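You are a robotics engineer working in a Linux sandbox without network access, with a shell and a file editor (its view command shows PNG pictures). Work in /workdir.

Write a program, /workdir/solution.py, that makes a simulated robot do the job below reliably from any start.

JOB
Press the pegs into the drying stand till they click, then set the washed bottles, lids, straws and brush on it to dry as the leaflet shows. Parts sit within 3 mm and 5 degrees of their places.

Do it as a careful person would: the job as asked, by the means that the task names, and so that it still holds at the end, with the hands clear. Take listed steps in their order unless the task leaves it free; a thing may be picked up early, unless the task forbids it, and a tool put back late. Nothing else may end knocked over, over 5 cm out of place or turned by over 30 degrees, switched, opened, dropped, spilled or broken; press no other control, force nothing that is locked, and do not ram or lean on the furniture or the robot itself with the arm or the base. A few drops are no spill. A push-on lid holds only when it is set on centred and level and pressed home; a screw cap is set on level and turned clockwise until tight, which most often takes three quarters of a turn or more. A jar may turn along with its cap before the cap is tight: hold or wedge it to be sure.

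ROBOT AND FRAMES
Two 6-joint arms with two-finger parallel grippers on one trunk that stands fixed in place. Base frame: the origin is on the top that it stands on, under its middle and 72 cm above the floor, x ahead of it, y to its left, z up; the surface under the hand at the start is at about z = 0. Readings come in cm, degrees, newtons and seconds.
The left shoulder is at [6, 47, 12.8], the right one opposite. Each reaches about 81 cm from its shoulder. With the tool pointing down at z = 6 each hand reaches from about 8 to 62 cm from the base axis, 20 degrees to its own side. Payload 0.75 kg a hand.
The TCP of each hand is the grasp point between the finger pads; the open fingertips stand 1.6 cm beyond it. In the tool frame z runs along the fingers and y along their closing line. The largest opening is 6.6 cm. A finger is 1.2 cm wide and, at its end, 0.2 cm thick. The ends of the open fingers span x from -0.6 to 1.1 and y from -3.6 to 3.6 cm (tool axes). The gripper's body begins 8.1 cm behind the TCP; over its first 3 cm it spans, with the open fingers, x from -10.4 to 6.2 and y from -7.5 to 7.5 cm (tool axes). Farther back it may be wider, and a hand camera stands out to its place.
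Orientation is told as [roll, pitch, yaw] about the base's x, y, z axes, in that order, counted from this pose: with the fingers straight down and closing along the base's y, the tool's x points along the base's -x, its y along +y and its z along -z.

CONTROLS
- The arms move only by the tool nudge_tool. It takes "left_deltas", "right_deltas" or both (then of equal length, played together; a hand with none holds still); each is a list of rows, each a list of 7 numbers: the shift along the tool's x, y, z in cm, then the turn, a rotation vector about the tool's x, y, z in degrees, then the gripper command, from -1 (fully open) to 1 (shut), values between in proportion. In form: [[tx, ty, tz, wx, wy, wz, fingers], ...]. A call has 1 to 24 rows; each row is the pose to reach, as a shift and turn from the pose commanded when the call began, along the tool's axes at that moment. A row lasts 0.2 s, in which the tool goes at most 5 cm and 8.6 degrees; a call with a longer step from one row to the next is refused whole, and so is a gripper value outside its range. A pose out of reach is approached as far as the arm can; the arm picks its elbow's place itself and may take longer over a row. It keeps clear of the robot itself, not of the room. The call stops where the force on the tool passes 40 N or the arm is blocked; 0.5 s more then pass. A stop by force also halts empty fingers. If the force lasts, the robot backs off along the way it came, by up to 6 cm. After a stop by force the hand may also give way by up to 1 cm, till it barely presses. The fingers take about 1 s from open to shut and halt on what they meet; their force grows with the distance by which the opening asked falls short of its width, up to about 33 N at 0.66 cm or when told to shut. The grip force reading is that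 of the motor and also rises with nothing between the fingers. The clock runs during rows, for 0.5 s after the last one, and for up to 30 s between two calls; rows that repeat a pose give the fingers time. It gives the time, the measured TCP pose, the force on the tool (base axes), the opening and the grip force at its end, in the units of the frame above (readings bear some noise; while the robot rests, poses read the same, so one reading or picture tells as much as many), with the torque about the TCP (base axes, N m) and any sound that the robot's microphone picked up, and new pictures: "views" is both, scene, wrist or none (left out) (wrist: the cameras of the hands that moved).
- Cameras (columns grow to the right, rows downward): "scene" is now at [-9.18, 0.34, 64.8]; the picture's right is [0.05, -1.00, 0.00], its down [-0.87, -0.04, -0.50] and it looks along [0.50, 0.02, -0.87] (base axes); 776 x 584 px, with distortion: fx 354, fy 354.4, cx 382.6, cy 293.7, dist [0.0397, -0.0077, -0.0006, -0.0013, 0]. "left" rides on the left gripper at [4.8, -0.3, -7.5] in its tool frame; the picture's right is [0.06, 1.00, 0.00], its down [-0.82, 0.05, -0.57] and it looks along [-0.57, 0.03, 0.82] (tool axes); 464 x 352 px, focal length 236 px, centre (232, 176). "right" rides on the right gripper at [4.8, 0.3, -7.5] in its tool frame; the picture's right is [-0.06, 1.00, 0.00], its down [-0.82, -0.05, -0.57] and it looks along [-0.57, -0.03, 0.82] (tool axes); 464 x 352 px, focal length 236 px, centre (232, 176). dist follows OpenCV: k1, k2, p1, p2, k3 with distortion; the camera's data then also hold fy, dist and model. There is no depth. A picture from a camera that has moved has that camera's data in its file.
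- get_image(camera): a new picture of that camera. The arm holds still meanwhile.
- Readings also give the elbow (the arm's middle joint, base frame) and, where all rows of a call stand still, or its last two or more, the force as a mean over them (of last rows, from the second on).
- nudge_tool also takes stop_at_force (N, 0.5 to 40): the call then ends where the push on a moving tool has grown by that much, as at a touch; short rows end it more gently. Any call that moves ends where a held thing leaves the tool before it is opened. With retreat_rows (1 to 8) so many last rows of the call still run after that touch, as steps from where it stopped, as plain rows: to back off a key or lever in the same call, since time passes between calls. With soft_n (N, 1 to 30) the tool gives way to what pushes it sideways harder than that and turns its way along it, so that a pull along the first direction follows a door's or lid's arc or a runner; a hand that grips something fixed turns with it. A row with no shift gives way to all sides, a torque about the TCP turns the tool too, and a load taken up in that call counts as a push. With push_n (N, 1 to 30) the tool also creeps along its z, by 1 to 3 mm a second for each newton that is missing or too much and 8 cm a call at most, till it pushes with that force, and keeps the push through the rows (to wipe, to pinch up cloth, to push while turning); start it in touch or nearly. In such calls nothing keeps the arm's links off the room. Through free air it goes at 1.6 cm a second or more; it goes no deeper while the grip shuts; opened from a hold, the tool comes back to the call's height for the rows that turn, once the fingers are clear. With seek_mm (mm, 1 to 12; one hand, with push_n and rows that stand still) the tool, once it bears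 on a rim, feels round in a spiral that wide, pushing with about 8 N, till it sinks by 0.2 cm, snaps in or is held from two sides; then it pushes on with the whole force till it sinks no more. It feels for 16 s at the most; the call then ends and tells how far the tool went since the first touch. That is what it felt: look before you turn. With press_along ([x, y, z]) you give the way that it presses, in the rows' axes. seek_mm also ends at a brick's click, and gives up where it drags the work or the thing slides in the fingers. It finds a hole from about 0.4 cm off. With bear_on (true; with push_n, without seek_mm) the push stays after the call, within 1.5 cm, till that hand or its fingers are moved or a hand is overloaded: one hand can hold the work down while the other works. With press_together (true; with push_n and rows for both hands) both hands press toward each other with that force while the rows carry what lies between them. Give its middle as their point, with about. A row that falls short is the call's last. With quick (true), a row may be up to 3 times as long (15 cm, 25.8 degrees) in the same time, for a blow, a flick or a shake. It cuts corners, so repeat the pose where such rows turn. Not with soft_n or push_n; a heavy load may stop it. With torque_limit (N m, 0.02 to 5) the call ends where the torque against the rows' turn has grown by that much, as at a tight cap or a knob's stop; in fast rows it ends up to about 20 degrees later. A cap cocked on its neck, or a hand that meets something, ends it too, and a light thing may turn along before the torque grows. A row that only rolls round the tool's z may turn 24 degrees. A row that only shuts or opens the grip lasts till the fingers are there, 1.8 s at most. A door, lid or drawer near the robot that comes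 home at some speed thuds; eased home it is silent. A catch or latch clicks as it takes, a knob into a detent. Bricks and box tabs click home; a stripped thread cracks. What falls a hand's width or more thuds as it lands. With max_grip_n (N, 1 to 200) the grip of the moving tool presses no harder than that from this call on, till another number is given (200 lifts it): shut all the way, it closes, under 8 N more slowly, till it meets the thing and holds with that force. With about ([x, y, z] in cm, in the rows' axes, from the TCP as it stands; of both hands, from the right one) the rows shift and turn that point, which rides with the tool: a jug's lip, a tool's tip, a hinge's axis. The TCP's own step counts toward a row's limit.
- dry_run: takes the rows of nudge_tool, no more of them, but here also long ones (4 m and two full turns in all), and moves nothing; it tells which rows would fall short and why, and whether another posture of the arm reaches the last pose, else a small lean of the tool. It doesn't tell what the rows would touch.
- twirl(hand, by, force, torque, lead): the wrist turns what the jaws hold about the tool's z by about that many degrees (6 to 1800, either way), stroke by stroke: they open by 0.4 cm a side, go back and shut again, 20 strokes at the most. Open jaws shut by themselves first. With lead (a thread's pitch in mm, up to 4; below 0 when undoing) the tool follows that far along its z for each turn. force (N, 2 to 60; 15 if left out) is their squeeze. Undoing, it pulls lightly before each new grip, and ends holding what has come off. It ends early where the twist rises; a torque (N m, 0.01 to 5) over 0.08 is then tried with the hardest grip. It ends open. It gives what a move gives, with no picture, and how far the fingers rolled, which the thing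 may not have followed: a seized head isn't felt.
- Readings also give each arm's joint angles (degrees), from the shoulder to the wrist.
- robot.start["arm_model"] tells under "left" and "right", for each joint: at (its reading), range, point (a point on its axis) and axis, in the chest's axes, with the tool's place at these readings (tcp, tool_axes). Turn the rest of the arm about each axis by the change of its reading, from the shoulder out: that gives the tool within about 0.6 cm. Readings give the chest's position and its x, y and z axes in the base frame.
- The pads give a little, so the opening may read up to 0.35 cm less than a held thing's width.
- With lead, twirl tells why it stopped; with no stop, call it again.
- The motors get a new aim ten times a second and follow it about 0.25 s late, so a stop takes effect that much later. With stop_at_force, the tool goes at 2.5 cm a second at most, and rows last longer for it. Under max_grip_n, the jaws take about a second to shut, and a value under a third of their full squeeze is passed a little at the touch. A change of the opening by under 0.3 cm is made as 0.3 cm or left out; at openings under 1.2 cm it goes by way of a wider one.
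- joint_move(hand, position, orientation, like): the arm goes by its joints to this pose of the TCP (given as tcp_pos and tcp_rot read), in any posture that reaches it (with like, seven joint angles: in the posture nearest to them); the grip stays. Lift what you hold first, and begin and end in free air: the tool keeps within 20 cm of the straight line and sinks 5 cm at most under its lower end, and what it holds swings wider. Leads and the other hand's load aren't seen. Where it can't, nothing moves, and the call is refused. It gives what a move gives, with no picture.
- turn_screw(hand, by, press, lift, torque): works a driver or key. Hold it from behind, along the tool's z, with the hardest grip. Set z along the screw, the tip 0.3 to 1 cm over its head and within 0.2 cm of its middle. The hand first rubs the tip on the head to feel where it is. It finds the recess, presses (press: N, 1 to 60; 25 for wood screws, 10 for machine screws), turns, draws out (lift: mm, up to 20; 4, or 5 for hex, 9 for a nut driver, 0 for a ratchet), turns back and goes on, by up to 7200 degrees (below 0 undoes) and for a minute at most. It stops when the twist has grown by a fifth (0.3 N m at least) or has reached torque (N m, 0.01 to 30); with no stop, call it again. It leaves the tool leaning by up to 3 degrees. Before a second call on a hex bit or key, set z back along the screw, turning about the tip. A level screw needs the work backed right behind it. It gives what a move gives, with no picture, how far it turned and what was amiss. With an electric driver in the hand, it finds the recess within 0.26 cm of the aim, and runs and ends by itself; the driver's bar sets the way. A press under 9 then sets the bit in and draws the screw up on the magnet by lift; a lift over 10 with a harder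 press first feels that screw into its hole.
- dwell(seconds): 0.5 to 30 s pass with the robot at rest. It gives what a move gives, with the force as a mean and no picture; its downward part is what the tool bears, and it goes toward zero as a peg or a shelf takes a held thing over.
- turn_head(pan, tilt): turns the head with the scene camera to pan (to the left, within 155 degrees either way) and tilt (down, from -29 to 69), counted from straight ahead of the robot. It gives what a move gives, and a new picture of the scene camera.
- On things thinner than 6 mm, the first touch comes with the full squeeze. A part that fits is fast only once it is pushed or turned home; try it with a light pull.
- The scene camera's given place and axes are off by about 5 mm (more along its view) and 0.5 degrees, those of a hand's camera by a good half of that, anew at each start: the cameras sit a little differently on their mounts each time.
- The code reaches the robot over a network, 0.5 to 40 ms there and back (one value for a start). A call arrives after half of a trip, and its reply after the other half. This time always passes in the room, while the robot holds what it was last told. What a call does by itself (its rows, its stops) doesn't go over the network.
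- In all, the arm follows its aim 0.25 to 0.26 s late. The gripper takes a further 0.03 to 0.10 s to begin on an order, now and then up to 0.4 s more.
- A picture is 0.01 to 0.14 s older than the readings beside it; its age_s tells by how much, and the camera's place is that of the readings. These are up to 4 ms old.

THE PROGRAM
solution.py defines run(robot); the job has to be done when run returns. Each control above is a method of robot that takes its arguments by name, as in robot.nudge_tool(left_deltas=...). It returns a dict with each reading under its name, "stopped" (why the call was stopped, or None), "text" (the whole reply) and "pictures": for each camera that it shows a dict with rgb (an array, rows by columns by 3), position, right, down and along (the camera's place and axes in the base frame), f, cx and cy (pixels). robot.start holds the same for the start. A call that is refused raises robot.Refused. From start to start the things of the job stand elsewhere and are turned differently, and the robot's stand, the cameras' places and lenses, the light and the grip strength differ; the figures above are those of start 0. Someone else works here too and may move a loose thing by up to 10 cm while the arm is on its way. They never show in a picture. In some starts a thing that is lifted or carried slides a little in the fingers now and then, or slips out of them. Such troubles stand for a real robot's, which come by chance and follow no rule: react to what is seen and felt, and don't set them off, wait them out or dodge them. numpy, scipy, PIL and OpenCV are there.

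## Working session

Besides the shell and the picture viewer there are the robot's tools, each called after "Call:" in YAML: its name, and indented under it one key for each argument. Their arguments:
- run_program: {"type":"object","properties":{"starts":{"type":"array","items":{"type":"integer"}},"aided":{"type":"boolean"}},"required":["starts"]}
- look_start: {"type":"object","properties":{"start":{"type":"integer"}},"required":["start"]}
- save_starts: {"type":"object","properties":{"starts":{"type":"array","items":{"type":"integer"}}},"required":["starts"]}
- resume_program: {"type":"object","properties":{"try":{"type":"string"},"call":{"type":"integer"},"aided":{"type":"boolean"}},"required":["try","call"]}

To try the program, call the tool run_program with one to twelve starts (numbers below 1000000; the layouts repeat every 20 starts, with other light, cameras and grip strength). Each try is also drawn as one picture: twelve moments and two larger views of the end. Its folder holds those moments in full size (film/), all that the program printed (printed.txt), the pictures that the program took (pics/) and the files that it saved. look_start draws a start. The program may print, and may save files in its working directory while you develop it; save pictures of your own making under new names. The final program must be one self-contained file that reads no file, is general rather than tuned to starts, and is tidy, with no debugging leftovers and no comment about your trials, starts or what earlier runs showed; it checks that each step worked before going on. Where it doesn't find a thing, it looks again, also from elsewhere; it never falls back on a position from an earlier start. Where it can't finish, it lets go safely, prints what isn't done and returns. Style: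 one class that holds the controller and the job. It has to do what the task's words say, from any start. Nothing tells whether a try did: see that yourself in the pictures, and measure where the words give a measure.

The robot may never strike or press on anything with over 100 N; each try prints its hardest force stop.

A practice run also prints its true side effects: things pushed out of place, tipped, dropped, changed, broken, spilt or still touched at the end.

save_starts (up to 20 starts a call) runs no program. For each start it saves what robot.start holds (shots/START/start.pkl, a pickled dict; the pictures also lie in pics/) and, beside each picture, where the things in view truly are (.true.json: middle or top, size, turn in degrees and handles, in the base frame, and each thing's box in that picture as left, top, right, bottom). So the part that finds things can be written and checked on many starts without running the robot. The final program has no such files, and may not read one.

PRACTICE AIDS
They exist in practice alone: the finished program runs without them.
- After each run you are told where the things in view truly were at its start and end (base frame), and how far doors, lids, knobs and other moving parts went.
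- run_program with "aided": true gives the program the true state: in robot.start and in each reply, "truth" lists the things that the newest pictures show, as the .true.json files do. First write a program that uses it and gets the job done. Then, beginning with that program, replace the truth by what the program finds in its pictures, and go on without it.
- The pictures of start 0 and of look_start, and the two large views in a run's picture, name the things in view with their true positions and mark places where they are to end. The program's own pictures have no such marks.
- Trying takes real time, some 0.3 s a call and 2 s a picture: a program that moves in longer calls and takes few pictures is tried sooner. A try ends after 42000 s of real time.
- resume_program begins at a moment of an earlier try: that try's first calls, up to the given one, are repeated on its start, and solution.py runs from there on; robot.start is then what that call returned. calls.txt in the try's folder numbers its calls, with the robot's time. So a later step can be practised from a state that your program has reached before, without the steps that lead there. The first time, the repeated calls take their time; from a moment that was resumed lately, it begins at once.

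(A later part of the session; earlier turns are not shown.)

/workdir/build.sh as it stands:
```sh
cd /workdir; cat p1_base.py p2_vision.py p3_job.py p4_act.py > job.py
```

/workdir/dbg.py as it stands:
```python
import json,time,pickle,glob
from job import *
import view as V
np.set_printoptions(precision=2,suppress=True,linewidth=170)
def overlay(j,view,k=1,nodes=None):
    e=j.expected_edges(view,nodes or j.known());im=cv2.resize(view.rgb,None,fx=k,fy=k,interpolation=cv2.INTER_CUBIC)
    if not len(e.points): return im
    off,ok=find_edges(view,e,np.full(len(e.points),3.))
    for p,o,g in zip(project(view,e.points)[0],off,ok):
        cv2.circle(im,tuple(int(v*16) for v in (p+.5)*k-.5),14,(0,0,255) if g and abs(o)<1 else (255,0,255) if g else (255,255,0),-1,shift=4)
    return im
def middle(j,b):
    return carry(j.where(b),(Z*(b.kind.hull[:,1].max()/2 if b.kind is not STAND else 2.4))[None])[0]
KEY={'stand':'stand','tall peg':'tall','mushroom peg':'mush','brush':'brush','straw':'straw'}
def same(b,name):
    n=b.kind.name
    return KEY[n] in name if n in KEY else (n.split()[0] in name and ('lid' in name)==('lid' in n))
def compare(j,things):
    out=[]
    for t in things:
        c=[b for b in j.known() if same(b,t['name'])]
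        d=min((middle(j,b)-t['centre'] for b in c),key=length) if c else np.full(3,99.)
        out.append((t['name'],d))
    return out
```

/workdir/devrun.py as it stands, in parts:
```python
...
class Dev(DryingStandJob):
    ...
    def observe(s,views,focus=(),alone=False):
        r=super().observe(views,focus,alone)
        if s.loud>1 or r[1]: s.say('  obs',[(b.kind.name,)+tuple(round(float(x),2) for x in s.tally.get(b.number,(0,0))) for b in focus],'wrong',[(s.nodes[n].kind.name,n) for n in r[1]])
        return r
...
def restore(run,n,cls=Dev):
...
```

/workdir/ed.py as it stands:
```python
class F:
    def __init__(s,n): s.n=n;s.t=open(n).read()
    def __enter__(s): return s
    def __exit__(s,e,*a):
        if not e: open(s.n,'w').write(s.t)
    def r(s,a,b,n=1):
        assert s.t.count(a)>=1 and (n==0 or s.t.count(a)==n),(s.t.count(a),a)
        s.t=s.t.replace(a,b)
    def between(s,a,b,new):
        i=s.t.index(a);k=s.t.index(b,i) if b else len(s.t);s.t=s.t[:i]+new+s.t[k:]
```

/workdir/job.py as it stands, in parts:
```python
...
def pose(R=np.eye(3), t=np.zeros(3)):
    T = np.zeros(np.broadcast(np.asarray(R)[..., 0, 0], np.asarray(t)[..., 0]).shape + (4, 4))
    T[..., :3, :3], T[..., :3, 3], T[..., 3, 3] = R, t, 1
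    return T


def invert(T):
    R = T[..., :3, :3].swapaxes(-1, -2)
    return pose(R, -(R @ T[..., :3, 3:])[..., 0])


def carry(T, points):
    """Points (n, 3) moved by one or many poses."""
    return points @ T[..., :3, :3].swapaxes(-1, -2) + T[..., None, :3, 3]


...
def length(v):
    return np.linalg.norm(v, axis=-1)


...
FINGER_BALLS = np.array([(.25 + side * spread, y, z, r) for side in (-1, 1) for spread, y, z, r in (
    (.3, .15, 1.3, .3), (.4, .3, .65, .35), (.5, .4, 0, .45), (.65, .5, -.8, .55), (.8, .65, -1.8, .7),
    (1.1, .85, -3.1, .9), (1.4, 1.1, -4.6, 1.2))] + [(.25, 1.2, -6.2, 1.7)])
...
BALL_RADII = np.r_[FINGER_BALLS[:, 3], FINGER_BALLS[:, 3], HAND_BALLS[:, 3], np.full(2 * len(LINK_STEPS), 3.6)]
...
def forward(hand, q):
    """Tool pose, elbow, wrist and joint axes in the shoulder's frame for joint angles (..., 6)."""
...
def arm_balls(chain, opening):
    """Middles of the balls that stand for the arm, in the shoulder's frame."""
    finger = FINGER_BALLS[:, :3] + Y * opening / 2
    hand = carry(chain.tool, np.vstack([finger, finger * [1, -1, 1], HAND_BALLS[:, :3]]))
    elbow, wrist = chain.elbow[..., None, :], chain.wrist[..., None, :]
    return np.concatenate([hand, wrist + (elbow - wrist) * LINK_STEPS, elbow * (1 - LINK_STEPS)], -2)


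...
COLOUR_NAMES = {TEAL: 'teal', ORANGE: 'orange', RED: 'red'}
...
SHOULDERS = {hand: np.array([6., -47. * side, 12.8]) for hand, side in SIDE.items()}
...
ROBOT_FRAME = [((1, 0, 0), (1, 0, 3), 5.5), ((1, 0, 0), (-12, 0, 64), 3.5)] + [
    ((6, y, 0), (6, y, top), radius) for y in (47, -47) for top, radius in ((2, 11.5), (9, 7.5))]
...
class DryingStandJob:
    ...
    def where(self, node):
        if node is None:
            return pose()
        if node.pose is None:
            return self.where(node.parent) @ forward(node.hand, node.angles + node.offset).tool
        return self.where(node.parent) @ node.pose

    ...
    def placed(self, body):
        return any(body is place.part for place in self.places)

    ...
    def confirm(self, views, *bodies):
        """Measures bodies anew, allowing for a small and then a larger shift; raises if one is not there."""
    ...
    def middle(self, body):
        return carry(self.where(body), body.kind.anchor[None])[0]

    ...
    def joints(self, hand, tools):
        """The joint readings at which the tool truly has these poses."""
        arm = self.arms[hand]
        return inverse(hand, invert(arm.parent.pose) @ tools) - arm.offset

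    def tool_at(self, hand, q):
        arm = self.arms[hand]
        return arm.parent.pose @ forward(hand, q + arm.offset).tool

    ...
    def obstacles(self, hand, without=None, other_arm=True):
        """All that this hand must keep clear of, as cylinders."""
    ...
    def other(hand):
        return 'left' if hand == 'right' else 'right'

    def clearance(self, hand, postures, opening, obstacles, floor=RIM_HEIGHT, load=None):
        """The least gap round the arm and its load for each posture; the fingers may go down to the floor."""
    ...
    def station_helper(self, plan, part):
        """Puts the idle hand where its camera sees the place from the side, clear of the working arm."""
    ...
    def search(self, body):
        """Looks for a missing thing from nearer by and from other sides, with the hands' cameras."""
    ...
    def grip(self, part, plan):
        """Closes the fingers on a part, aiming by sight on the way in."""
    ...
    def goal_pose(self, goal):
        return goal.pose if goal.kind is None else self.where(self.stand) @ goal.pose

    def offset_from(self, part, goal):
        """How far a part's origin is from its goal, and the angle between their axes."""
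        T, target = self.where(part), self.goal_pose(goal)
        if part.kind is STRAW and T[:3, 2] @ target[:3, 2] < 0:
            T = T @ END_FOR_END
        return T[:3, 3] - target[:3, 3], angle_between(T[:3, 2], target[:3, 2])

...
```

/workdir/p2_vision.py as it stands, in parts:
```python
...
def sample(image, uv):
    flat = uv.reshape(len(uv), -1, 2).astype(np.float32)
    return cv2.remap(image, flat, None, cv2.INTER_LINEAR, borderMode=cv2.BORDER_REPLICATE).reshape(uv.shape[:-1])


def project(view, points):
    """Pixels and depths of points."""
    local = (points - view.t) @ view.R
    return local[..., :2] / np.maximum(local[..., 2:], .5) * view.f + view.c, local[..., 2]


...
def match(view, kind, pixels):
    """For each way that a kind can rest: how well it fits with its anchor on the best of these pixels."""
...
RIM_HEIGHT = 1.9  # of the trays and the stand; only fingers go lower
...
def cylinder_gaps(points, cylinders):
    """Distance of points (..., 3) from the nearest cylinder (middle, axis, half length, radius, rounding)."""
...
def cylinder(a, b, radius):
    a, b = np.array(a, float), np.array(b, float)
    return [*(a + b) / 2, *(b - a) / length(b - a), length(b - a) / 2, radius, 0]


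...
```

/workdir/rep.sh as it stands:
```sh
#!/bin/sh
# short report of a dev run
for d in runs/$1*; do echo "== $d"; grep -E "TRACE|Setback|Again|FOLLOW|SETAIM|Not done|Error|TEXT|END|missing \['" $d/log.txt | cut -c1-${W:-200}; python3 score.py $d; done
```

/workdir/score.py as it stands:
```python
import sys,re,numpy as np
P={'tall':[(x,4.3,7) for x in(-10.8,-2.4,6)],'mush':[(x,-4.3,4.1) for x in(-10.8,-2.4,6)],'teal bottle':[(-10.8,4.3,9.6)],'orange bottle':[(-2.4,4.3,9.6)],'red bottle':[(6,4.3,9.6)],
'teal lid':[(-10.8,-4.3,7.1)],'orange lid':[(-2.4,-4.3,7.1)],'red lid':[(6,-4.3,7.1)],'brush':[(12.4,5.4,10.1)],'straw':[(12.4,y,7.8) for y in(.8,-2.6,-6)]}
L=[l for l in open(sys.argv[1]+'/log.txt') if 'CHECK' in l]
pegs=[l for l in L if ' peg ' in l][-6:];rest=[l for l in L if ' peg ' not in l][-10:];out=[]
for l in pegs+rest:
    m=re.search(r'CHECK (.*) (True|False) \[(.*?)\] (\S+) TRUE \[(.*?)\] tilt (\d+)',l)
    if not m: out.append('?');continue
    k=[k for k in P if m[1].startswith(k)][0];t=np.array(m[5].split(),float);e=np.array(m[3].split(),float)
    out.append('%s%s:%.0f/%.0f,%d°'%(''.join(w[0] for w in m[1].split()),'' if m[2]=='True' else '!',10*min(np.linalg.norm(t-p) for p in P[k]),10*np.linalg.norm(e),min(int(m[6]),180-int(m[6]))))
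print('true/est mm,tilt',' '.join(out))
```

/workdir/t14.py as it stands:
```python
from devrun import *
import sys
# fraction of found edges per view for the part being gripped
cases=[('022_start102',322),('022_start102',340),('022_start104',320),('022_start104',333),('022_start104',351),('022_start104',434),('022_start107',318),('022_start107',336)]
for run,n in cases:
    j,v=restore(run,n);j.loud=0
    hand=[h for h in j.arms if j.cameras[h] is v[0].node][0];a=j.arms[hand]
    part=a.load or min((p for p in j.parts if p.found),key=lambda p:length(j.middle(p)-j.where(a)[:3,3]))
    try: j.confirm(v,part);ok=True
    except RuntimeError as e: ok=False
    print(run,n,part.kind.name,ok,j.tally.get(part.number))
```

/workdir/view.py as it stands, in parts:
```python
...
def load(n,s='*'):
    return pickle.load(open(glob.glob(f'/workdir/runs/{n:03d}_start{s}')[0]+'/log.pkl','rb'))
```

View /workdir/v/a.png

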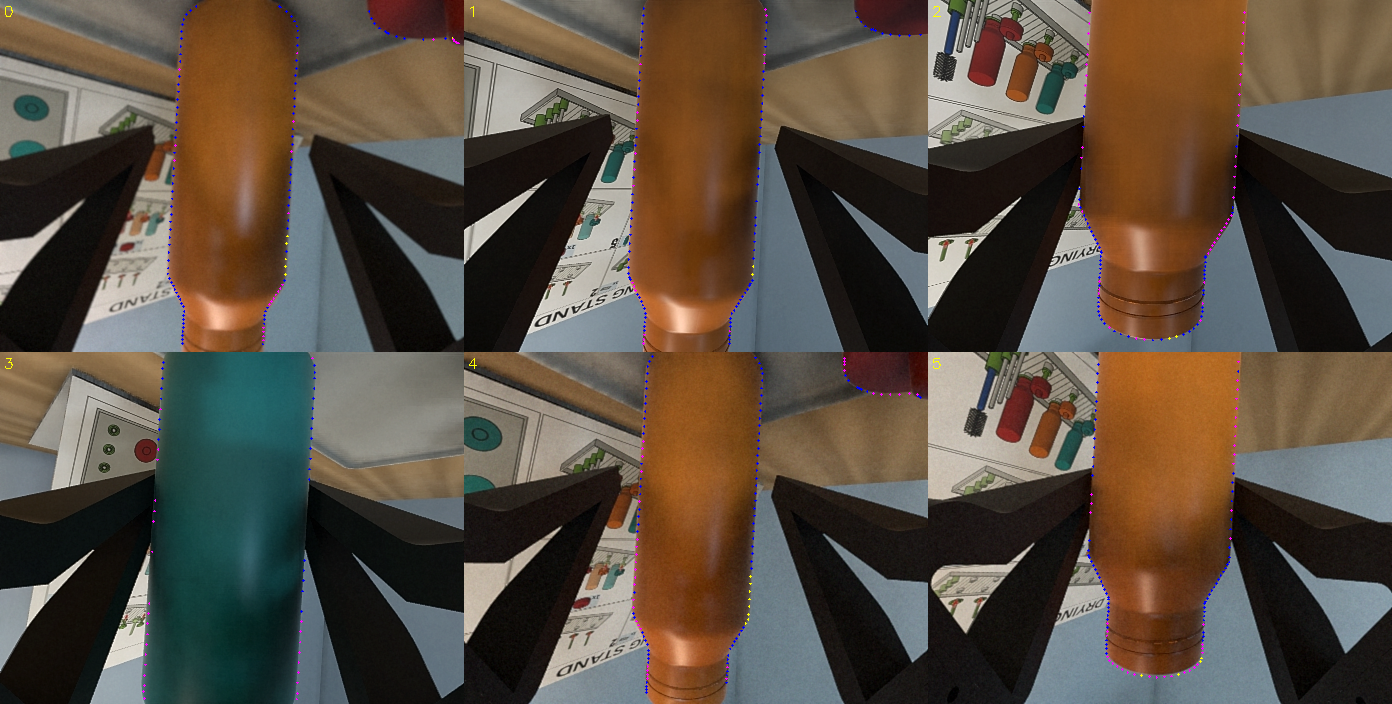

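```bash
cd /workdir && python3 - <<'E'
from ed import F
with F('p2_vision.py') as f:
    f.r("""        else:
            found = sample(view.like[colour], inner) - sample(view.like[colour], outer)
""","""        else:
            found = sample(view.like[colour], inner)
            if colour in COLOUR_NAMES:
                band = .4 * view.f[0] / project(view, edges.points[chosen])[1][:, None]
                found = np.maximum(found, .8 * sample(view.like[colour], uv[:, chosen] - edges.normals[chosen] * band))
            found -= sample(view.like[colour], outer)
""")
E
sh build.sh; python3 t14.py; cat > t16.py <<'E'
# replay the inspect looks of a run with the present vision; compare with the logged estimate and the truth
from devrun import *
import re,sys
from multiprocessing import Pool
def one(a):
    run,n,name,old,tilt,true=a
    try: j,v=restore(run,n)
    except Exception: return
    j.loud=0;j.say=lambda *a:0
    goal=getattr(j,'goal',None)
    hand=[h for h in j.arms if j.cameras[h] is v[0].node][0];a=j.arms[hand]
    if len(v)<3: return
    part=a.load or min((p for p in j.parts if p.found and p.kind.name==name),key=lambda p:length(j.middle(p)-j.where(a)[:3,3]))
    place=min((p for p in j.places if p.kind is part.kind),key=lambda p:length(j.offset_from(part,p)[0][:2]))
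    try: j.confirm(v,part,j.stand)
    except RuntimeError: return (run,n,part.kind.name,None)
    o,t=j.offset_from(part,place)
    rel=carry(invert(j.where(j.stand)),middle(j,part)[None])[0]
    return (run,n,part.kind.name,o-old,t-tilt,rel-true if true is not None else None)
jobs=[]
for run in sys.argv[1:]:
    for l in open(f'runs/{run}/log.txt'):
        m=re.match(r'\[(\d+) \d+s\] +(held|FREE (.*?)) \[(.*?)\] (\S+) ',l)
        if m:
            t=re.search(r'TRUE \[(.*?)\]',l)
            jobs.append((run,int(m[1]),m[3],np.array(m[4].split(),float),float(m[5]),t and np.array(t[1].split(),float)))
with Pool(4) as p: R=[r for r in p.map(one,jobs) if r]
print('fail',[r[:3] for r in R if r[3] is None])
for k in sorted({r[2] for r in R}):
    S=[r for r in R if r[2]==k and r[3] is not None]
    d=np.array([r[3] for r in S]);t=np.array([r[4] for r in S]);e=np.array([r[5] for r in S if r[5] is not None])
    print(k,len(S),'change rms',np.sqrt((d**2).mean(0)),'max',abs(d).max(0),'tilt %.2f %.2f'%(t.std(),abs(t).max()),'err rms',np.sqrt((e**2).mean(0)),'max',abs(e).max(0))
E
nproc; OMP_NUM_THREADS=1 OPENBLAS_NUM_THREADS=1 python3 t16.py 022_start102 022_start104 022_start107 022_start111
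```

```text
022_start102 322 orange bottle True (np.int64(119), np.float64(0.9243697478991597))
022_start102 340 orange bottle True (np.int64(115), np.float64(0.9043478260869565))
022_start104 320 orange bottle True (np.int64(100), np.float64(0.98))
022_start104 333 orange bottle True (np.int64(147), np.float64(0.6666666666666666))
022_start104 351 orange bottle True (np.int64(119), np.float64(0.9663865546218487))
022_start104 434 teal bottle True (np.int64(52), np.float64(0.9615384615384616))
022_start107 318 orange bottle True (np.int64(108), np.float64(0.9166666666666666))
022_start107 336 orange bottle True (np.int64(120), np.float64(0.9583333333333334))
2
fail []
brush 16 change rms [0.01 0.   0.01] max [0.01 0.01 0.01] tilt 0.04 0.10 err rms [0.07 0.12 0.05] max [0.11 0.25 0.11]
mushroom peg 71 change rms [0. 0. 0.] max [0.01 0.   0.01] tilt 0.03 0.05 err rms [4.4  0.09 1.02] max [8.7  0.41 3.65]
orange bottle 16 change rms [0.03 0.02 0.01] max [0.1  0.05 0.01] tilt 0.19 0.71 err rms [0.07 0.06 0.05] max [0.14 0.14 0.09]
orange lid 16 change rms [0.01 0.01 0.01] max [0.01 0.03 0.02] tilt 0.15 0.36 err rms [0.04 0.06 0.09] max [0.1  0.15 0.12]
red bottle 16 change rms [0. 0. 0.] max [0.01 0.01 0.01] tilt 0.03 0.06 err rms [0.06 0.09 0.05] max [0.12 0.16 0.12]
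red lid 16 change rms [0.   0.01 0.  ] max [0.01 0.03 0.01] tilt 0.09 0.20 err rms [0.05 0.08 0.07] max [0.11 0.17 0.12]
straw 60 change rms [0.   0.01 0.01] max [0.02 0.06 0.03] tilt 0.05 0.23 err rms [0.07 0.09 0.05] max [0.18 0.19 0.11]
tall peg 71 change rms [0. 0. 0.] max [0.01 0.01 0.01] tilt 0.03 0.14 err rms [0.05 0.07 0.07] max [0.12 0.16 0.13]
teal bottle 16 change rms [0.01 0.01 0.01] max [0.03 0.01 0.02] tilt 0.05 0.11 err rms [0.09 0.05 0.05] max [0.18 0.13 0.1 ]
teal lid 16 change rms [0.01 0.01 0.01] max [0.02 0.01 0.01] tilt 0.23 0.55 err rms [0.07 0.07 0.11] max [0.12 0.15 0.15]
```

```bash
cd /workdir; grep -h -B1 -A2 "robot's body\|meet the" runs/02[12]*/log.txt | grep -E "TEXT|FOLLOW" | cut -c1-420 | head -40
```

```text
   [550] TEXT ["right hand out of reach, approached as far as the arm can: row 1 (row 1: the arm would meet the robot's body; short by 0.8 cm and 0.0 degrees)"]
[551 1124s] FOLLOW right from [-15. -12. 154.  38.  63.  39.] goal [-11.3  -9.2 156.2  42.   57.4  37.5] at [-15.2 -12.2 153.8  37.6  62.7  39.3] [-1.2  0.9 -0.9] n 3
   [564] TEXT ["right hand out of reach, approached as far as the arm can: row 1 (row 1: the arm would meet the robot's body; short by 0.3 cm and 0.0 degrees)"]
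[565 1141s] FOLLOW right from [-19. -11. 152.  36.  65.  38.] goal [-15.   -8.9 155.   39.4  59.3  36.3] at [-18.2 -11.2 152.7  36.   63.8  37.3] [-1.5  1.2 -1.7] n 3
   [579] TEXT ["right hand out of reach, approached as far as the arm can: row 2 (row 2: the arm would meet the robot's body; short by 0.9 cm and 0.0 degrees)"]
[580 1165s] FOLLOW right from [ -14.  -14.  154.   38.   63. -139.] goal [  -9.5  -11.1  156.4   42.1   57.4 -140.4] at [ -12.6  -13.7  154.7   39.    61.5 -139.3] [-0.7 -0.1 -1.1] n 3
   [594] TEXT ["right hand out of reach, approached as far as the arm can: row 4 (row 4: the arm would meet the robot's body; short by 0.3 cm and 0.0 degrees)"]
   [623] TEXT ["right hand out of reach, approached as far as the arm can: row 3 (row 3: the arm would meet the robot's body; short by 0.4 cm and 0.0 degrees)"]
   [538] TEXT ["right hand out of reach, approached as far as the arm can: row 2 (row 2: the arm would meet the robot's body; short by 1.0 cm and 0.0 degrees)"]
[539 1135s] FOLLOW right from [ -9. -16. 158.  46.  59.  44.] goal [ -4.2 -11.8 159.5  51.4  53.9  40.7] at [ -8.  -15.3 158.   46.7  58.2  42.8] [-1.5  1.5 -1.3] n 3
   [517] TEXT ["right hand out of reach, approached as far as the arm can: row 1 (row 1: the arm would meet the robot's body; short by 0.4 cm and 0.0 degrees)"]
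[518 1064s] FOLLOW right from [ -5.  -7. 150.  30.  68.  59.] goal [ -1.4  -4.  152.4  34.1  62.3  56.9] at [ -4.9  -6.6 149.5  30.   67.6  58.8] [-1.3 -0.1 -1.7] n 4
   [531] TEXT ["right hand out of reach, approached as far as the arm can: row 1 (row 1: the arm would meet the robot's body; short by 0.5 cm and 0.0 degrees)"]
[532 1081s] FOLLOW right from [ -8.  -6. 149.  28.  69.  57.] goal [ -4.9  -4.  151.4  31.6  64.2  55.9] at [ -7.8  -5.9 148.8  28.5  68.6  57.1] [-2.6  0.8 -1.1] n 3
   [546] TEXT ["right hand out of reach, approached as far as the arm can: row 2 (row 2: the arm would meet the robot's body; short by 1.0 cm and 0.0 degrees)"]
[547 1105s] FOLLOW right from [  -3.   -8.  150.   31.   68. -120.] goal [   0.2   -4.8  152.1   34.7   62.6 -121.6] at [  -2.6   -7.2  150.    31.4   66.5 -119.9] [-0.5  0.7 -1.1] n 3
   [561] TEXT ["right hand out of reach, approached as far as the arm can: row 2 (row 2: the arm would meet the robot's body; short by 0.5 cm and 0.0 degrees)"]
[562 1129s] FOLLOW right from [ -2.  -7. 150.  32.  67.  60.] goal [  1.8  -4.4 152.6  35.9  61.3  58.4] at [ -0.1  -5.9 150.9  33.3  64.2  60. ] [-0.4  0.5 -1.5] n 3
   [576] TEXT ["right hand out of reach, approached as far as the arm can: row 2 (row 2: the arm would meet the robot's body; short by 0.7 cm and 0.0 degrees)"]
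[577 1154s] FOLLOW right from [  -6.   -7.  148.   29.   70. -121.] goal [  -3.2   -4.6  151.2   32.3   64.5 -122.7] at [  -5.5   -6.3  149.3   29.7   67.7 -121.5] [-2.6  2.1 -1.4] n 3
```

```bash
cd /workdir && W=260 sh rep.sh 022 | grep -v snap; cat > t17.py <<'E'
from devrun import *
import pickle
s=pickle.load(open('shots/0/start.pkl','rb'))
print(s['arm_model']['right'])
E
python3 t17.py
```

```text
== runs/022_start102
[322 657s] TRACE fill > pick > grip > confirm
Setback: the orange bottle is not seen where it should be
[340 706s] TRACE fill > pick > confirm
Setback: the orange bottle is not seen where it should be
   [550] TEXT ["right hand out of reach, approached as far as the arm can: row 1 (row 1: the arm would meet the robot's body; short by 0.8 cm and 0.0 degrees)"]
[551 1124s] FOLLOW right from [-15. -12. 154.  38.  63.  39.] goal [-11.3  -9.2 156.2  42.   57.4  37.5] at [-15.2 -12.2 153.8  37.6  62.7  39.3] [-1.2  0.9 -0.9] n 3
[551 1124s] TRACE fill > pick > grip > glide > follow
Setback: the right arm does not get where it is sent
   [564] TEXT ["right hand out of reach, approached as far as the arm can: row 1 (row 1: the arm would meet the robot's body; short by 0.3 cm and 0.0 degrees)"]
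[565 1141s] FOLLOW right from [-19. -11. 152.  36.  65.  38.] goal [-15.   -8.9 155.   39.4  59.3  36.3] at [-18.2 -11.2 152.7  36.   63.8  37.3] [-1.5  1.2 -1.7] n 3
[565 1141s] TRACE fill > pick > grip > glide > follow
Setback: the right arm does not get where it is sent
   [579] TEXT ["right hand out of reach, approached as far as the arm can: row 2 (row 2: the arm would meet the robot's body; short by 0.9 cm and 0.0 degrees)"]
[580 1165s] FOLLOW right from [ -14.  -14.  154.   38.   63. -139.] goal [  -9.5  -11.1  156.4   42.1   57.4 -140.4] at [ -12.6  -13.7  154.7   39.    61.5 -139.3] [-0.7 -0.1 -1.1] n 3
[580 1165s] TRACE fill > pick > grip > glide > follow
Setback: the right arm does not get where it is sent
   [594] TEXT ["right hand out of reach, approached as far as the arm can: row 4 (row 4: the arm would meet the robot's body; short by 0.3 cm and 0.0 degrees)"]
[727 1465s] END real 1673s
true/est mm,tilt tp:1/1,0° tp:1/1,0° tp:1/1,0° mp:1/1,0° mp:0/1,0° mp:0/1,0° rb:1/1,0° ob:1/1,0° tb:1/1,0° rl:1/1,0° ol:1/1,0° tl:1/1,0° b:0/1,0° s:2/2,3° s:1/1,0° s:1/1,0°
== runs/022_start104
[320 657s] TRACE fill > pick > grip > confirm
Setback: the orange bottle is not seen where it should be
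[333 694s] TRACE fill > pick > grip > confirm
Setback: the orange bottle is not seen where it should be
[351 739s] TRACE fill > pick > confirm
Setback: the orange bottle is not seen where it should be
[434 908s] TRACE fill > pick > confirm
Setback: the teal bottle is not seen where it should be
Again: the left arm finds no clear way
[518 1080s] TRACE fill > pick > grip > confirm
Setback: the red lid is not seen where it should be
   [623] TEXT ["right hand out of reach, approached as far as the arm can: row 3 (row 3: the arm would meet the robot's body; short by 0.4 cm and 0.0 degrees)"]
Again: the straw does not go in
[796 1644s] END real 1913s
true/est mm,tilt tp:1/1,0° tp:1/1,0° tp:1/1,0° mp:1/2,0° mp:1/1,0° mp:1/1,0° rb:1/1,0° ob:1/1,0° tb:3/1,0° rl:2/1,0° ol:1/1,0° tl:1/1,0° b:2/1,0° s:1/1,0° s:1/1,0° s:1/1,0°
== runs/022_start107
[310 649s] TRACE fill > pick > grip > travel
Setback: the left arm finds no clear way
[318 673s] TRACE fill > pick > grip > confirm
Setback: the orange bottle is not seen where it should be
[336 721s] TRACE fill > pick > confirm
Setback: the orange bottle is not seen where it should be
   [538] TEXT ["right hand out of reach, approached as far as the arm can: row 2 (row 2: the arm would meet the robot's body; short by 1.0 cm and 0.0 degrees)"]
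[539 1135s] FOLLOW right from [ -9. -16. 158.  46.  59.  44.] goal [ -4.2 -11.8 159.5  51.4  53.9  40.7] at [ -8.  -15.3 158.   46.7  58.2  42.8] [-1.5  1.5 -1.3] n 3
[539 1135s] TRACE fill > pick > grip > glide > follow
Setback: the right arm does not get where it is sent
[673 1405s] END real 1634s
true/est mm,tilt tp:1/1,0° tp:0/1,0° tp:1/1,0° mp:1/1,0° mp:0/1,1° mp:0/2,1° rb:2/1,0° ob:1/1,0° tb:1/1,0° rl:1/1,0° ol:1/1,0° tl:1/1,0° b:4/0,2° s:1/1,0° s:1/1,0° s:2/1,0°
== runs/022_start111
   [517] TEXT ["right hand out of reach, approached as far as the arm can: row 1 (row 1: the arm would meet the robot's body; short by 0.4 cm and 0.0 degrees)"]
[518 1064s] FOLLOW right from [ -5.  -7. 150.  30.  68.  59.] goal [ -1.4  -4.  152.4  34.1  62.3  56.9] at [ -4.9  -6.6 149.5  30.   67.6  58.8] [-1.3 -0.1 -1.7] n 4
[518 1064s] TRACE fill > pick > grip > glide > follow
Setback: the right arm does not get where it is sent
   [531] TEXT ["right hand out of reach, approached as far as the arm can: row 1 (row 1: the arm would meet the robot's body; short by 0.5 cm and 0.0 degrees)"]
[532 1081s] FOLLOW right from [ -8.  -6. 149.  28.  69.  57.] goal [ -4.9  -4.  151.4  31.6  64.2  55.9] at [ -7.8  -5.9 148.8  28.5  68.6  57.1] [-2.6  0.8 -1.1] n 3
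[532 1081s] TRACE fill > pick > grip > glide > follow
Setback: the right arm does not get where it is sent
   [546] TEXT ["right hand out of reach, approached as far as the arm can: row 2 (row 2: the arm would meet the robot's body; short by 1.0 cm and 0.0 degrees)"]
[547 1105s] FOLLOW right from [  -3.   -8.  150.   31.   68. -120.] goal [   0.2   -4.8  152.1   34.7   62.6 -121.6] at [  -2.6   -7.2  150.    31.4   66.5 -119.9] [-0.5  0.7 -1.1] n 3
[547 1105s] TRACE fill > pick > grip > glide > follow
Setback: the right arm does not get where it is sent
   [561] TEXT ["right hand out of reach, approached as far as the arm can: row 2 (row 2: the arm would meet the robot's body; short by 0.5 cm and 0.0 degrees)"]
[562 1129s] FOLLOW right from [ -2.  -7. 150.  32.  67.  60.] goal [  1.8  -4.4 152.6  35.9  61.3  58.4] at [ -0.1  -5.9 150.9  33.3  64.2  60. ] [-0.4  0.5 -1.5] n 3
[562 1129s] TRACE fill > pick > grip > glide > follow
Setback: the right arm does not get where it is sent
   [576] TEXT ["right hand out of reach, approached as far as the arm can: row 2 (row 2: the arm would meet the robot's body; short by 0.7 cm and 0.0 degrees)"]
[577 1154s] FOLLOW right from [  -6.   -7.  148.   29.   70. -121.] goal [  -3.2   -4.6  151.2   32.3   64.5 -122.7] at [  -5.5   -6.3  149.3   29.7   67.7 -121.5] [-2.6  2.1 -1.4] n 3
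[577 1154s] TRACE fill > pick > grip > glide > follow
Setback: the right arm does not get where it is sent
[612 1218s] TRACE fill > pick > grip > travel
Setback: the left arm finds no clear way
[717 1443s] END real 1648s
true/est mm,tilt tp:1/1,0° tp:1/1,0° tp:1/1,0° mp:1/1,0° mp:0/1,1° mp:0/1,1° rb:1/1,0° ob:1/1,0° tb:2/1,0° rl:1/1,0° ol:1/1,0° tl:1/1,0° b:1/0,0° s:1/1,0° s:1/2,0° s:1/1,0°
{'at': [55.88, 40.11, 0.0, 31.96, 0.09, 108.83, 55.72], 'range': [[-175.0, 175.0], [-104.0, 70.0], [0.0, 0.0], [2.0, 178.0], [-175.0, 175.0], [-105.0, 126.0], [-175.0, 175.0]], 'point': [[6.0, -47.0, -4.8], [6.0, -47.0, 0.0], [6.0, -47.0, 0.0], [19.4, -27.23, 19.11], [30.07, -11.48, 25.27], [35.41, -3.6, 28.34], [35.31, -3.73, 17.87]], 'axis': [[0.0, 0.0, 1.0], [-0.8278, 0.561, 0.0], [0.0, 0.0, 0.0], [-0.8278, 0.561, 0.0], [0.5338, 0.7876, 0.3078], [-0.8281, 0.5606, 0.0014], [-0.01, -0.0122, -0.9999]], 'slides': [False, False, False, False, False, False, False], 'tcp': [35.22, -3.84, 8.37], 'tool_axes': [[-1.0, -0.0023, 0.0093], [-0.0024, 0.9999, -0.0122], [-0.0092, -0.0122, -0.9999]]}
```

```bash
cd /workdir && cat > t17.py <<'E'
from devrun import *
B=[[-15.2,-12.2,153.8,37.6,62.7,39.3],[-18.2,-11.2,152.7,36,63.8,37.3],[-12.6,-13.7,154.7,39,61.5,-139.3],[-8,-15.3,158,46.7,58.2,42.8],[-4.9,-6.6,149.5,30,67.6,58.8],[-7.8,-5.9,148.8,28.5,68.6,57.1],[-2.6,-7.2,150,31.4,66.5,-119.9],[-.1,-5.9,150.9,33.3,64.2,60],[-5.5,-6.3,149.3,29.7,67.7,-121.5]]
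OK=[[20,-17,157,50,38,74],[-11,-3,143,43,46,-117],[-2,-4,148,48,51,48]]
for q in B+OK:
    q=np.array(q,float);c=forward('right',q);b=arm_balls(c,2.96)+SHOULDERS['right']
    obs=np.array([cylinder(*p) for p in ROBOT_FRAME])
    g=cylinder_gaps(b[:-3],obs)-BALL_RADII[:-3]
    t=c.tool[:3,3]
    print(q,'tcp r %.1f z %.1f'%(length(t[:2]),t[2]+12.8),t[:2],'wrist r %.1f z %.1f'%(length(c.wrist[:2]),c.wrist[2]+12.8),'gap %.1f'%g.min(),g.argmin(), 'toolz',c.tool[:3,2])
print(len(FINGER_BALLS)*2)
E
python3 t17.py
```

```text
[-15.2 -12.2 153.8  37.6  62.7  39.3] tcp r 16.8 z 4.0 [15.18  7.1 ] wrist r 18.1 z 19.9 gap 1.1 30 toolz [-0.12  0.59 -0.8 ]
[-18.2 -11.2 152.7  36.   63.8  37.3] tcp r 16.6 z 4.0 [15.48  6.  ] wrist r 18.7 z 19.9 gap 1.3 30 toolz [-0.11  0.59 -0.8 ]
[ -12.6  -13.7  154.7   39.    61.5 -139.3] tcp r 17.0 z 4.0 [15.05  7.96] wrist r 17.6 z 20.0 gap 1.0 36 toolz [-0.1   0.59 -0.8 ]
[ -8.  -15.3 158.   46.7  58.2  42.8] tcp r 18.0 z 4.0 [14.72 10.41] wrist r 16.0 z 19.4 gap 1.1 30 toolz [-0.06  0.63 -0.77]
[ -4.9  -6.6 149.5  30.   67.6  58.8] tcp r 15.5 z 3.6 [13.14  8.14] wrist r 20.6 z 19.4 gap 2.4 15 toolz [-0.37  0.5  -0.79]
[ -7.8  -5.9 148.8  28.5  68.6  57.1] tcp r 15.2 z 3.6 [13.39  7.13] wrist r 20.9 z 19.3 gap 2.1 15 toolz [-0.37  0.5  -0.78]
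[  -2.6   -7.2  150.    31.4   66.5 -119.9] tcp r 15.8 z 3.6 [13.07  8.96] wrist r 20.3 z 19.4 gap 2.4 36 toolz [-0.36  0.49 -0.79]
[ -0.1  -5.9 150.9  33.3  64.2  60. ] tcp r 16.1 z 2.9 [12.74  9.85] wrist r 20.0 z 18.7 gap 2.3 30 toolz [-0.37  0.49 -0.79]
[  -5.5   -6.3  149.3   29.7   67.7 -121.5] tcp r 15.4 z 3.6 [13.24  7.93] wrist r 20.7 z 19.3 gap 2.0 7 toolz [-0.37  0.5  -0.79]
[ 20. -17. 157.  50.  38.  74.] tcp r 22.4 z 3.1 [15.83 15.79] wrist r 16.2 z 20.2 gap 4.8 39 toolz [ 0.03  0.51 -0.86]
[ -11.   -3.  143.   43.   46. -117.] tcp r 26.4 z 2.7 [25.95  4.94] wrist r 23.7 z 20.1 gap 8.8 36 toolz [ 0.14  0.47 -0.87]
[ -2.  -4. 148.  48.  51.  48.] tcp r 23.5 z 2.6 [20.86 10.82] wrist r 21.5 z 18.9 gap 6.6 30 toolz [-0.03  0.58 -0.81]
30
```

```bash
cd /workdir && python3 - <<'E'
from ed import F
with F('p2_vision.py') as f:
    f.r("for top, radius in ((2, 11.5), (9, 7.5))]","for top, radius in ((2, 11.5), (13, 10.3))]")
with F('p4_act.py') as f:
    f.r("[:-3]  # the last balls sit in the arm's own base","[:-4]  # the last balls are at the arm's own base")
    f.r("max(floor, RIM_HEIGHT))[:-3]","max(floor, RIM_HEIGHT))[:-4]")
    f.r("postures, opening)[:, :-3]","postures, opening)[:, :-4]")
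E
sh build.sh; python3 t17.py | cut -c1-150; grep -n -B8 -A6 "no clear way" runs/022_start107/log.txt runs/022_start111/log.txt runs/022_start104/log.txt | cut -c1-260; ls runs/022_start107/ | grep -E "s030|s031"; ls runs/022_start111/ | grep -E "s060|s061"; ls runs/022_start104/ | grep -E "s04[345]"
```

```text
[-15.2 -12.2 153.8  37.6  62.7  39.3] tcp r 16.8 z 4.0 [15.18  7.1 ] wrist r 18.1 z 19.9 gap -2.1 30 toolz [-0.12  0.59 -0.8 ]
[-18.2 -11.2 152.7  36.   63.8  37.3] tcp r 16.6 z 4.0 [15.48  6.  ] wrist r 18.7 z 19.9 gap -1.9 30 toolz [-0.11  0.59 -0.8 ]
[ -12.6  -13.7  154.7   39.    61.5 -139.3] tcp r 17.0 z 4.0 [15.05  7.96] wrist r 17.6 z 20.0 gap -2.2 36 toolz [-0.1   0.59 -0.8 ]
[ -8.  -15.3 158.   46.7  58.2  42.8] tcp r 18.0 z 4.0 [14.72 10.41] wrist r 16.0 z 19.4 gap -2.0 30 toolz [-0.06  0.63 -0.77]
[ -4.9  -6.6 149.5  30.   67.6  58.8] tcp r 15.5 z 3.6 [13.14  8.14] wrist r 20.6 z 19.4 gap -1.4 30 toolz [-0.37  0.5  -0.79]
[ -7.8  -5.9 148.8  28.5  68.6  57.1] tcp r 15.2 z 3.6 [13.39  7.13] wrist r 20.9 z 19.3 gap -1.4 30 toolz [-0.37  0.5  -0.78]
[  -2.6   -7.2  150.    31.4   66.5 -119.9] tcp r 15.8 z 3.6 [13.07  8.96] wrist r 20.3 z 19.4 gap -1.4 36 toolz [-0.36  0.49 -0.79]
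[ -0.1  -5.9 150.9  33.3  64.2  60. ] tcp r 16.1 z 2.9 [12.74  9.85] wrist r 20.0 z 18.7 gap -1.2 30 toolz [-0.37  0.49 -0.79]
[  -5.5   -6.3  149.3   29.7   67.7 -121.5] tcp r 15.4 z 3.6 [13.24  7.93] wrist r 20.7 z 19.3 gap -1.5 36 toolz [-0.37  0.5  -0.79]
[ 20. -17. 157.  50.  38.  74.] tcp r 22.4 z 3.1 [15.83 15.79] wrist r 16.2 z 20.2 gap 2.1 39 toolz [ 0.03  0.51 -0.86]
[ -11.   -3.  143.   43.   46. -117.] tcp r 26.4 z 2.7 [25.95  4.94] wrist r 23.7 z 20.1 gap 6.8 36 toolz [ 0.14  0.47 -0.87]
[ -2.  -4. 148.  48.  51.  48.] tcp r 23.5 z 2.6 [20.86 10.82] wrist r 21.5 z 18.9 gap 3.8 30 toolz [-0.03  0.58 -0.81]
30
runs/022_start107/log.txt-259-[303 628s]   glide [-0.04 -0.01  0.07] off [-0.07 -0.07  0.67] 0.3 [ 0.2 -2.8  1.9]
runs/022_start107/log.txt-260-[304 630s]   glide [-0.06 -0.02  0.04] off [-0.08 -0.06  0.09] 0.3 [ 0.1 -0.8  1.8]
runs/022_start107/log.txt-261-[306 633s]   glide [0.03 0.02 0.  ] [  2.4 -10.4  -1. ]
runs/022_start107/log.txt-262-[307 634s]   obs [('red bottle', 169.0, 0.92), ('stand', 98.0, 0.95)] wrong []
runs/022_start107/log.txt-263-[307 634s] FREE red bottle [-0.04  0.01  0.02] 0.1 stand [26.43  0.81] TRUE [6.11 4.34 9.7 ] tilt 180
runs/022_start107/log.txt-264-[308 635s]   obs [] wrong []
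runs/022_start107/log.txt-265-[308 635s] PLAN orange bottle left cost 8.9 h 9.5 lean -125 at [39.   44.73  7.29] q [ -25.    8.  138.   72.   56. -137.] [ 97.   3. 138. -31.  63. -32.] [ 4.96 21.51  2.56] 12.7s
runs/022_start107/log.txt-266-[310 649s] TRACE fill > pick > grip > travel
runs/022_start107/log.txt:267:Setback: the left arm finds no clear way
runs/022_start107/log.txt-268-[311 651s]   obs [] wrong []
runs/022_start107/log.txt-269-[311 651s] PLAN orange bottle left cost 9.8 h 9.5 lean -125 at [39.   44.72  7.29] q [ 34.   7. 140. -76.  55. 141.] [ 98.   0. 142. -31.  63. -31.] [ 4.96 23.51  2.56] 10.3s
runs/022_start107/log.txt-270-[316 670s]   obs [('orange bottle', 127.0, 0.73)] wrong []
runs/022_start107/log.txt-271-[317 672s]   glide [ 0.04 -0.07 -0.03] [-0.7 -1.5  3.2]
runs/022_start107/log.txt-272-[318 673s]   obs [('orange bottle', 0.0, 0.0)] wrong [('orange bottle', 15)]
runs/022_start107/log.txt-273-[318 673s]   obs [('orange bottle', 0.0, 0.0)] wrong [('orange bottle', 15)]
--
runs/022_start111/log.txt-496-[604 1205s]   glide [-0.02  0.02  0.01] off [-0.05 -0.01  0.61] 0.3 [2.1 0.7 2.5]
runs/022_start111/log.txt-497-[605 1206s]   glide [-0.03 -0.01 -0.02] off [-0.02 -0.04  0.02] 0.2 [0.8 0.7 3.4]
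runs/022_start111/log.txt-498-[607 1210s]   glide [0.03 0.02 0.23] [-0.6  0.5 -5.3]
runs/022_start111/log.txt-499-[608 1210s]   obs [('brush', 99.0, 0.9), ('stand', 208.0, 0.86)] wrong []
runs/022_start111/log.txt-500-[608 1210s] FREE brush [-0.01 -0.02 -0.01] 0.5 stand [26.1  -0.63] TRUE [12.39  5.3  10.1 ] tilt 0
runs/022_start111/log.txt-501-[609 1212s]   obs [] wrong []
runs/022_start111/log.txt-502-[609 1212s] PLAN straw left cost 4.2 h 7.0 lean 55 at [26.55 31.74  1.72] q [ 51.  15. 121. -17.  76. -28.] [ 83.  44.  66. -56.  57.  89.]  0.2s
runs/022_start111/log.txt-503-[612 1218s] TRACE fill > pick > grip > travel
runs/022_start111/log.txt:504:Setback: the left arm finds no clear way
runs/022_start111/log.txt-505-[613 1220s]   obs [] wrong []
runs/022_start111/log.txt-506-[613 1220s] PLAN straw left cost 4.4 h 10.0 lean 65 at [23.34 31.76  1.72] q [ 55.   9. 124. -10.  70. -27.] [ 82.  35.  83. -79.  42. 102.]  0.2s
runs/022_start111/log.txt-507-[620 1233s]   obs [('straw', 66.0, 0.97)] wrong []
runs/022_start111/log.txt-508-[621 1236s]   glide [ 0.06 -0.1   0.1 ] [-0.5 -0.8  2.6]
runs/022_start111/log.txt-509-[622 1237s]   obs [('straw', 66.0, 0.98)] wrong []
runs/022_start111/log.txt-510-[623 1239s]   glide [ 0.01 -0.07  0.03] [ 0.7 -0.9  3.9]
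--
runs/022_start104/log.txt-387-[454 946s]   obs [] wrong []
runs/022_start104/log.txt-388-[454 946s] PLAN teal bottle left cost 8.4 h 9.5 lean -115 at [44.84 12.11  2.53] q [ 49.  45.  62. -24.  81. -68.] [ 69.   1. 137.  36.  45.  70.] [16.04 22.49  2.56] 12.9s
runs/022_start104/log.txt-389-[458 961s]   obs [('teal bottle', 155.0, 0.99)] wrong []
runs/022_start104/log.txt-390-[459 963s]   glide [ 0.03 -0.04 -0.12] [ 1.2 -1.3  2.8]
runs/022_start104/log.txt-391-[460 964s]   obs [('teal bottle', 124.0, 0.92)] wrong []
runs/022_start104/log.txt-392-[461 966s]   glide [ 0.07 -0.07 -0.01] [ 1.  -1.7  2.2]
runs/022_start104/log.txt-393-[463 970s]   glide [ 0.02 -0.02 -0.02] off [-0.07  0.02  2.89] 0.3 [ 0.1  0.7 -4.4]
runs/022_start104/log.txt-394-[464 971s]   obs [('teal bottle', 80.0, 0.74)] wrong []
runs/022_start104/log.txt:395:Again: the left arm finds no clear way
runs/022_start104/log.txt-396-[466 976s]   glide [-0.03 -0.04 -0.15] [ 0.4 -1.6 -5.3]
runs/022_start104/log.txt-397-[467 977s]   obs [] wrong []
runs/022_start104/log.txt-398-[470 989s]   obs [('teal bottle', 77.0, 0.83)] wrong []
runs/022_start104/log.txt-399-[470 989s]   held [0.02 0.18 2.57] 0.2 p 114.8 s -0.5 [-8.34  0.06 -3.71] w 4.98 TRUE [-21.31 -14.17   5.1 ] tilt 89
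runs/022_start104/log.txt-400-[471 991s]   glide [-0.11  0.01  0.07] off [-0.08 -0.04  1.29] 0.4 [1.  0.1 2.7]
runs/022_start104/log.txt-401-[472 992s]   obs [('teal bottle', 76.0, 0.84)] wrong []
s0307.pkl
s0308.pkl
s0311.pkl
s0316.pkl
s0318.pkl
s0600.pkl
s0603.pkl
s0608.pkl
s0609.pkl
s0613.pkl
s0430.pkl
s0434.pkl
s0441.pkl
s0454.pkl
s0458.pkl
```

```bash
cd /workdir && cat > t18.py <<'E'
from devrun import *
class Stop(Exception): pass
class Off(Dev):
    def follow(s,hand,path,step,free=True): s.arms[hand].angles=np.array(path[-1]);print('  moved',hand,np.array(path).round().tolist())
    def set_fingers(s,hand,o,squeeze=200): s.arms[hand].opening=o
    def set_aim(s,hand,aim): raise Stop
    def travel(s,hand,goal,floor=RIM_HEIGHT):
        t=time.time()
        try: super().travel(hand,goal,floor);print('  travel %.1fs'%(time.time()-t))
        except RuntimeError:
            a=s.arms[hand];ends=np.array([a.angles,goal]);ob=s.obstacles(hand)
            print('FAIL',hand,ends.round(),s.clearance(hand,ends,a.opening,ob,floor,a.load),s.tool_at(hand,ends)[:,:3,3],'other',s.arms[s.other(hand)].angles.round(),s.where(s.arms[s.other(hand)])[:3,3]);raise
for run,n,k in (('022_start107',308,7),('022_start111',609,13),('022_start104',464,None)):
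    j,v=restore(run,n,Off);j.loud=0
    try:
        if k is None:
            j.confirm(v,j.arms['left'].load)
            j.travel('left',j.joints('left',pose(t=Z*2.5)@j.tool_at('left',np.array([69,1,137,36,45,70.]))))
        else:
            j.observe(v);place=j.places[k];target=j.goal_pose(place)[:3,3]
            part=min((p for p in j.parts if p.kind is place.kind and not j.placed(p)),key=lambda part: length(j.where(part)[:3, 3] - target))
            j.bare[:]=j.bare
            plan=j.plan(part,place);j.station_helper(plan,part);j.grip(part,plan)
    except (Stop,RuntimeError) as e: print(repr(e))
E
python3 t18.py
```

```text
[308 635s] PLAN orange bottle left cost 11.9 h 9.5 lean -125 at [39.   44.73  7.29] q [ -25.    8.  138.   72.   56. -137.] [104.  -2. 146. -35.  62. -56.] [ 3.03 29.    2.56] 9.0s
  moved right [[-22.0, -23.0, 105.0, 20.0, 105.0, -108.0]]
  travel 0.0s
FAIL left [[  87.   30.   76.  -58.   69.   98.]
 [ -35.    1.  137.   61.   65. -131.]] [2.29 1.49] [[25.36 -4.5  15.93]
 [36.36 48.96  8.64]] other [ -22.  -23.  105.   20.  105. -108.] [ 28. -49.  28.]
RuntimeError('the left arm finds no clear way')
[609 1212s] PLAN straw left cost 4.2 h 7.0 lean 55 at [26.55 31.74  1.72] q [ 51.  15. 121. -17.  76. -28.] [ 83.  44.  66. -56.  57.  89.]  0.3s
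  moved right [[30.0, -24.0, 139.0, 44.0, 48.0, -81.0]]
  travel 0.0s
FAIL left [[ 86.  29.  69. -38.  67.  75.]
 [ 54.  13. 112. -15.  87. -30.]] [5.11 0.96] [[19.84 -8.27 16.86]
 [26.52 27.45  7.31]] other [ 30. -24. 139.  44.  48. -81.] [ 25.17 -24.16  15.  ]
RuntimeError('the left arm finds no clear way')
FAIL left [[ 49.  44.  59. -24.  86. -71.]
 [ 69.  -3. 135.  33.  50.  74.]] [ 0.36 -0.01] [[46.04 13.92  5.64]
 [ 7.81 18.44  4.79]] other [ -21.  -24.  106.   18.  103. -106.] [ 27.97 -48.89  28.11]
RuntimeError('the left arm finds no clear way')
```

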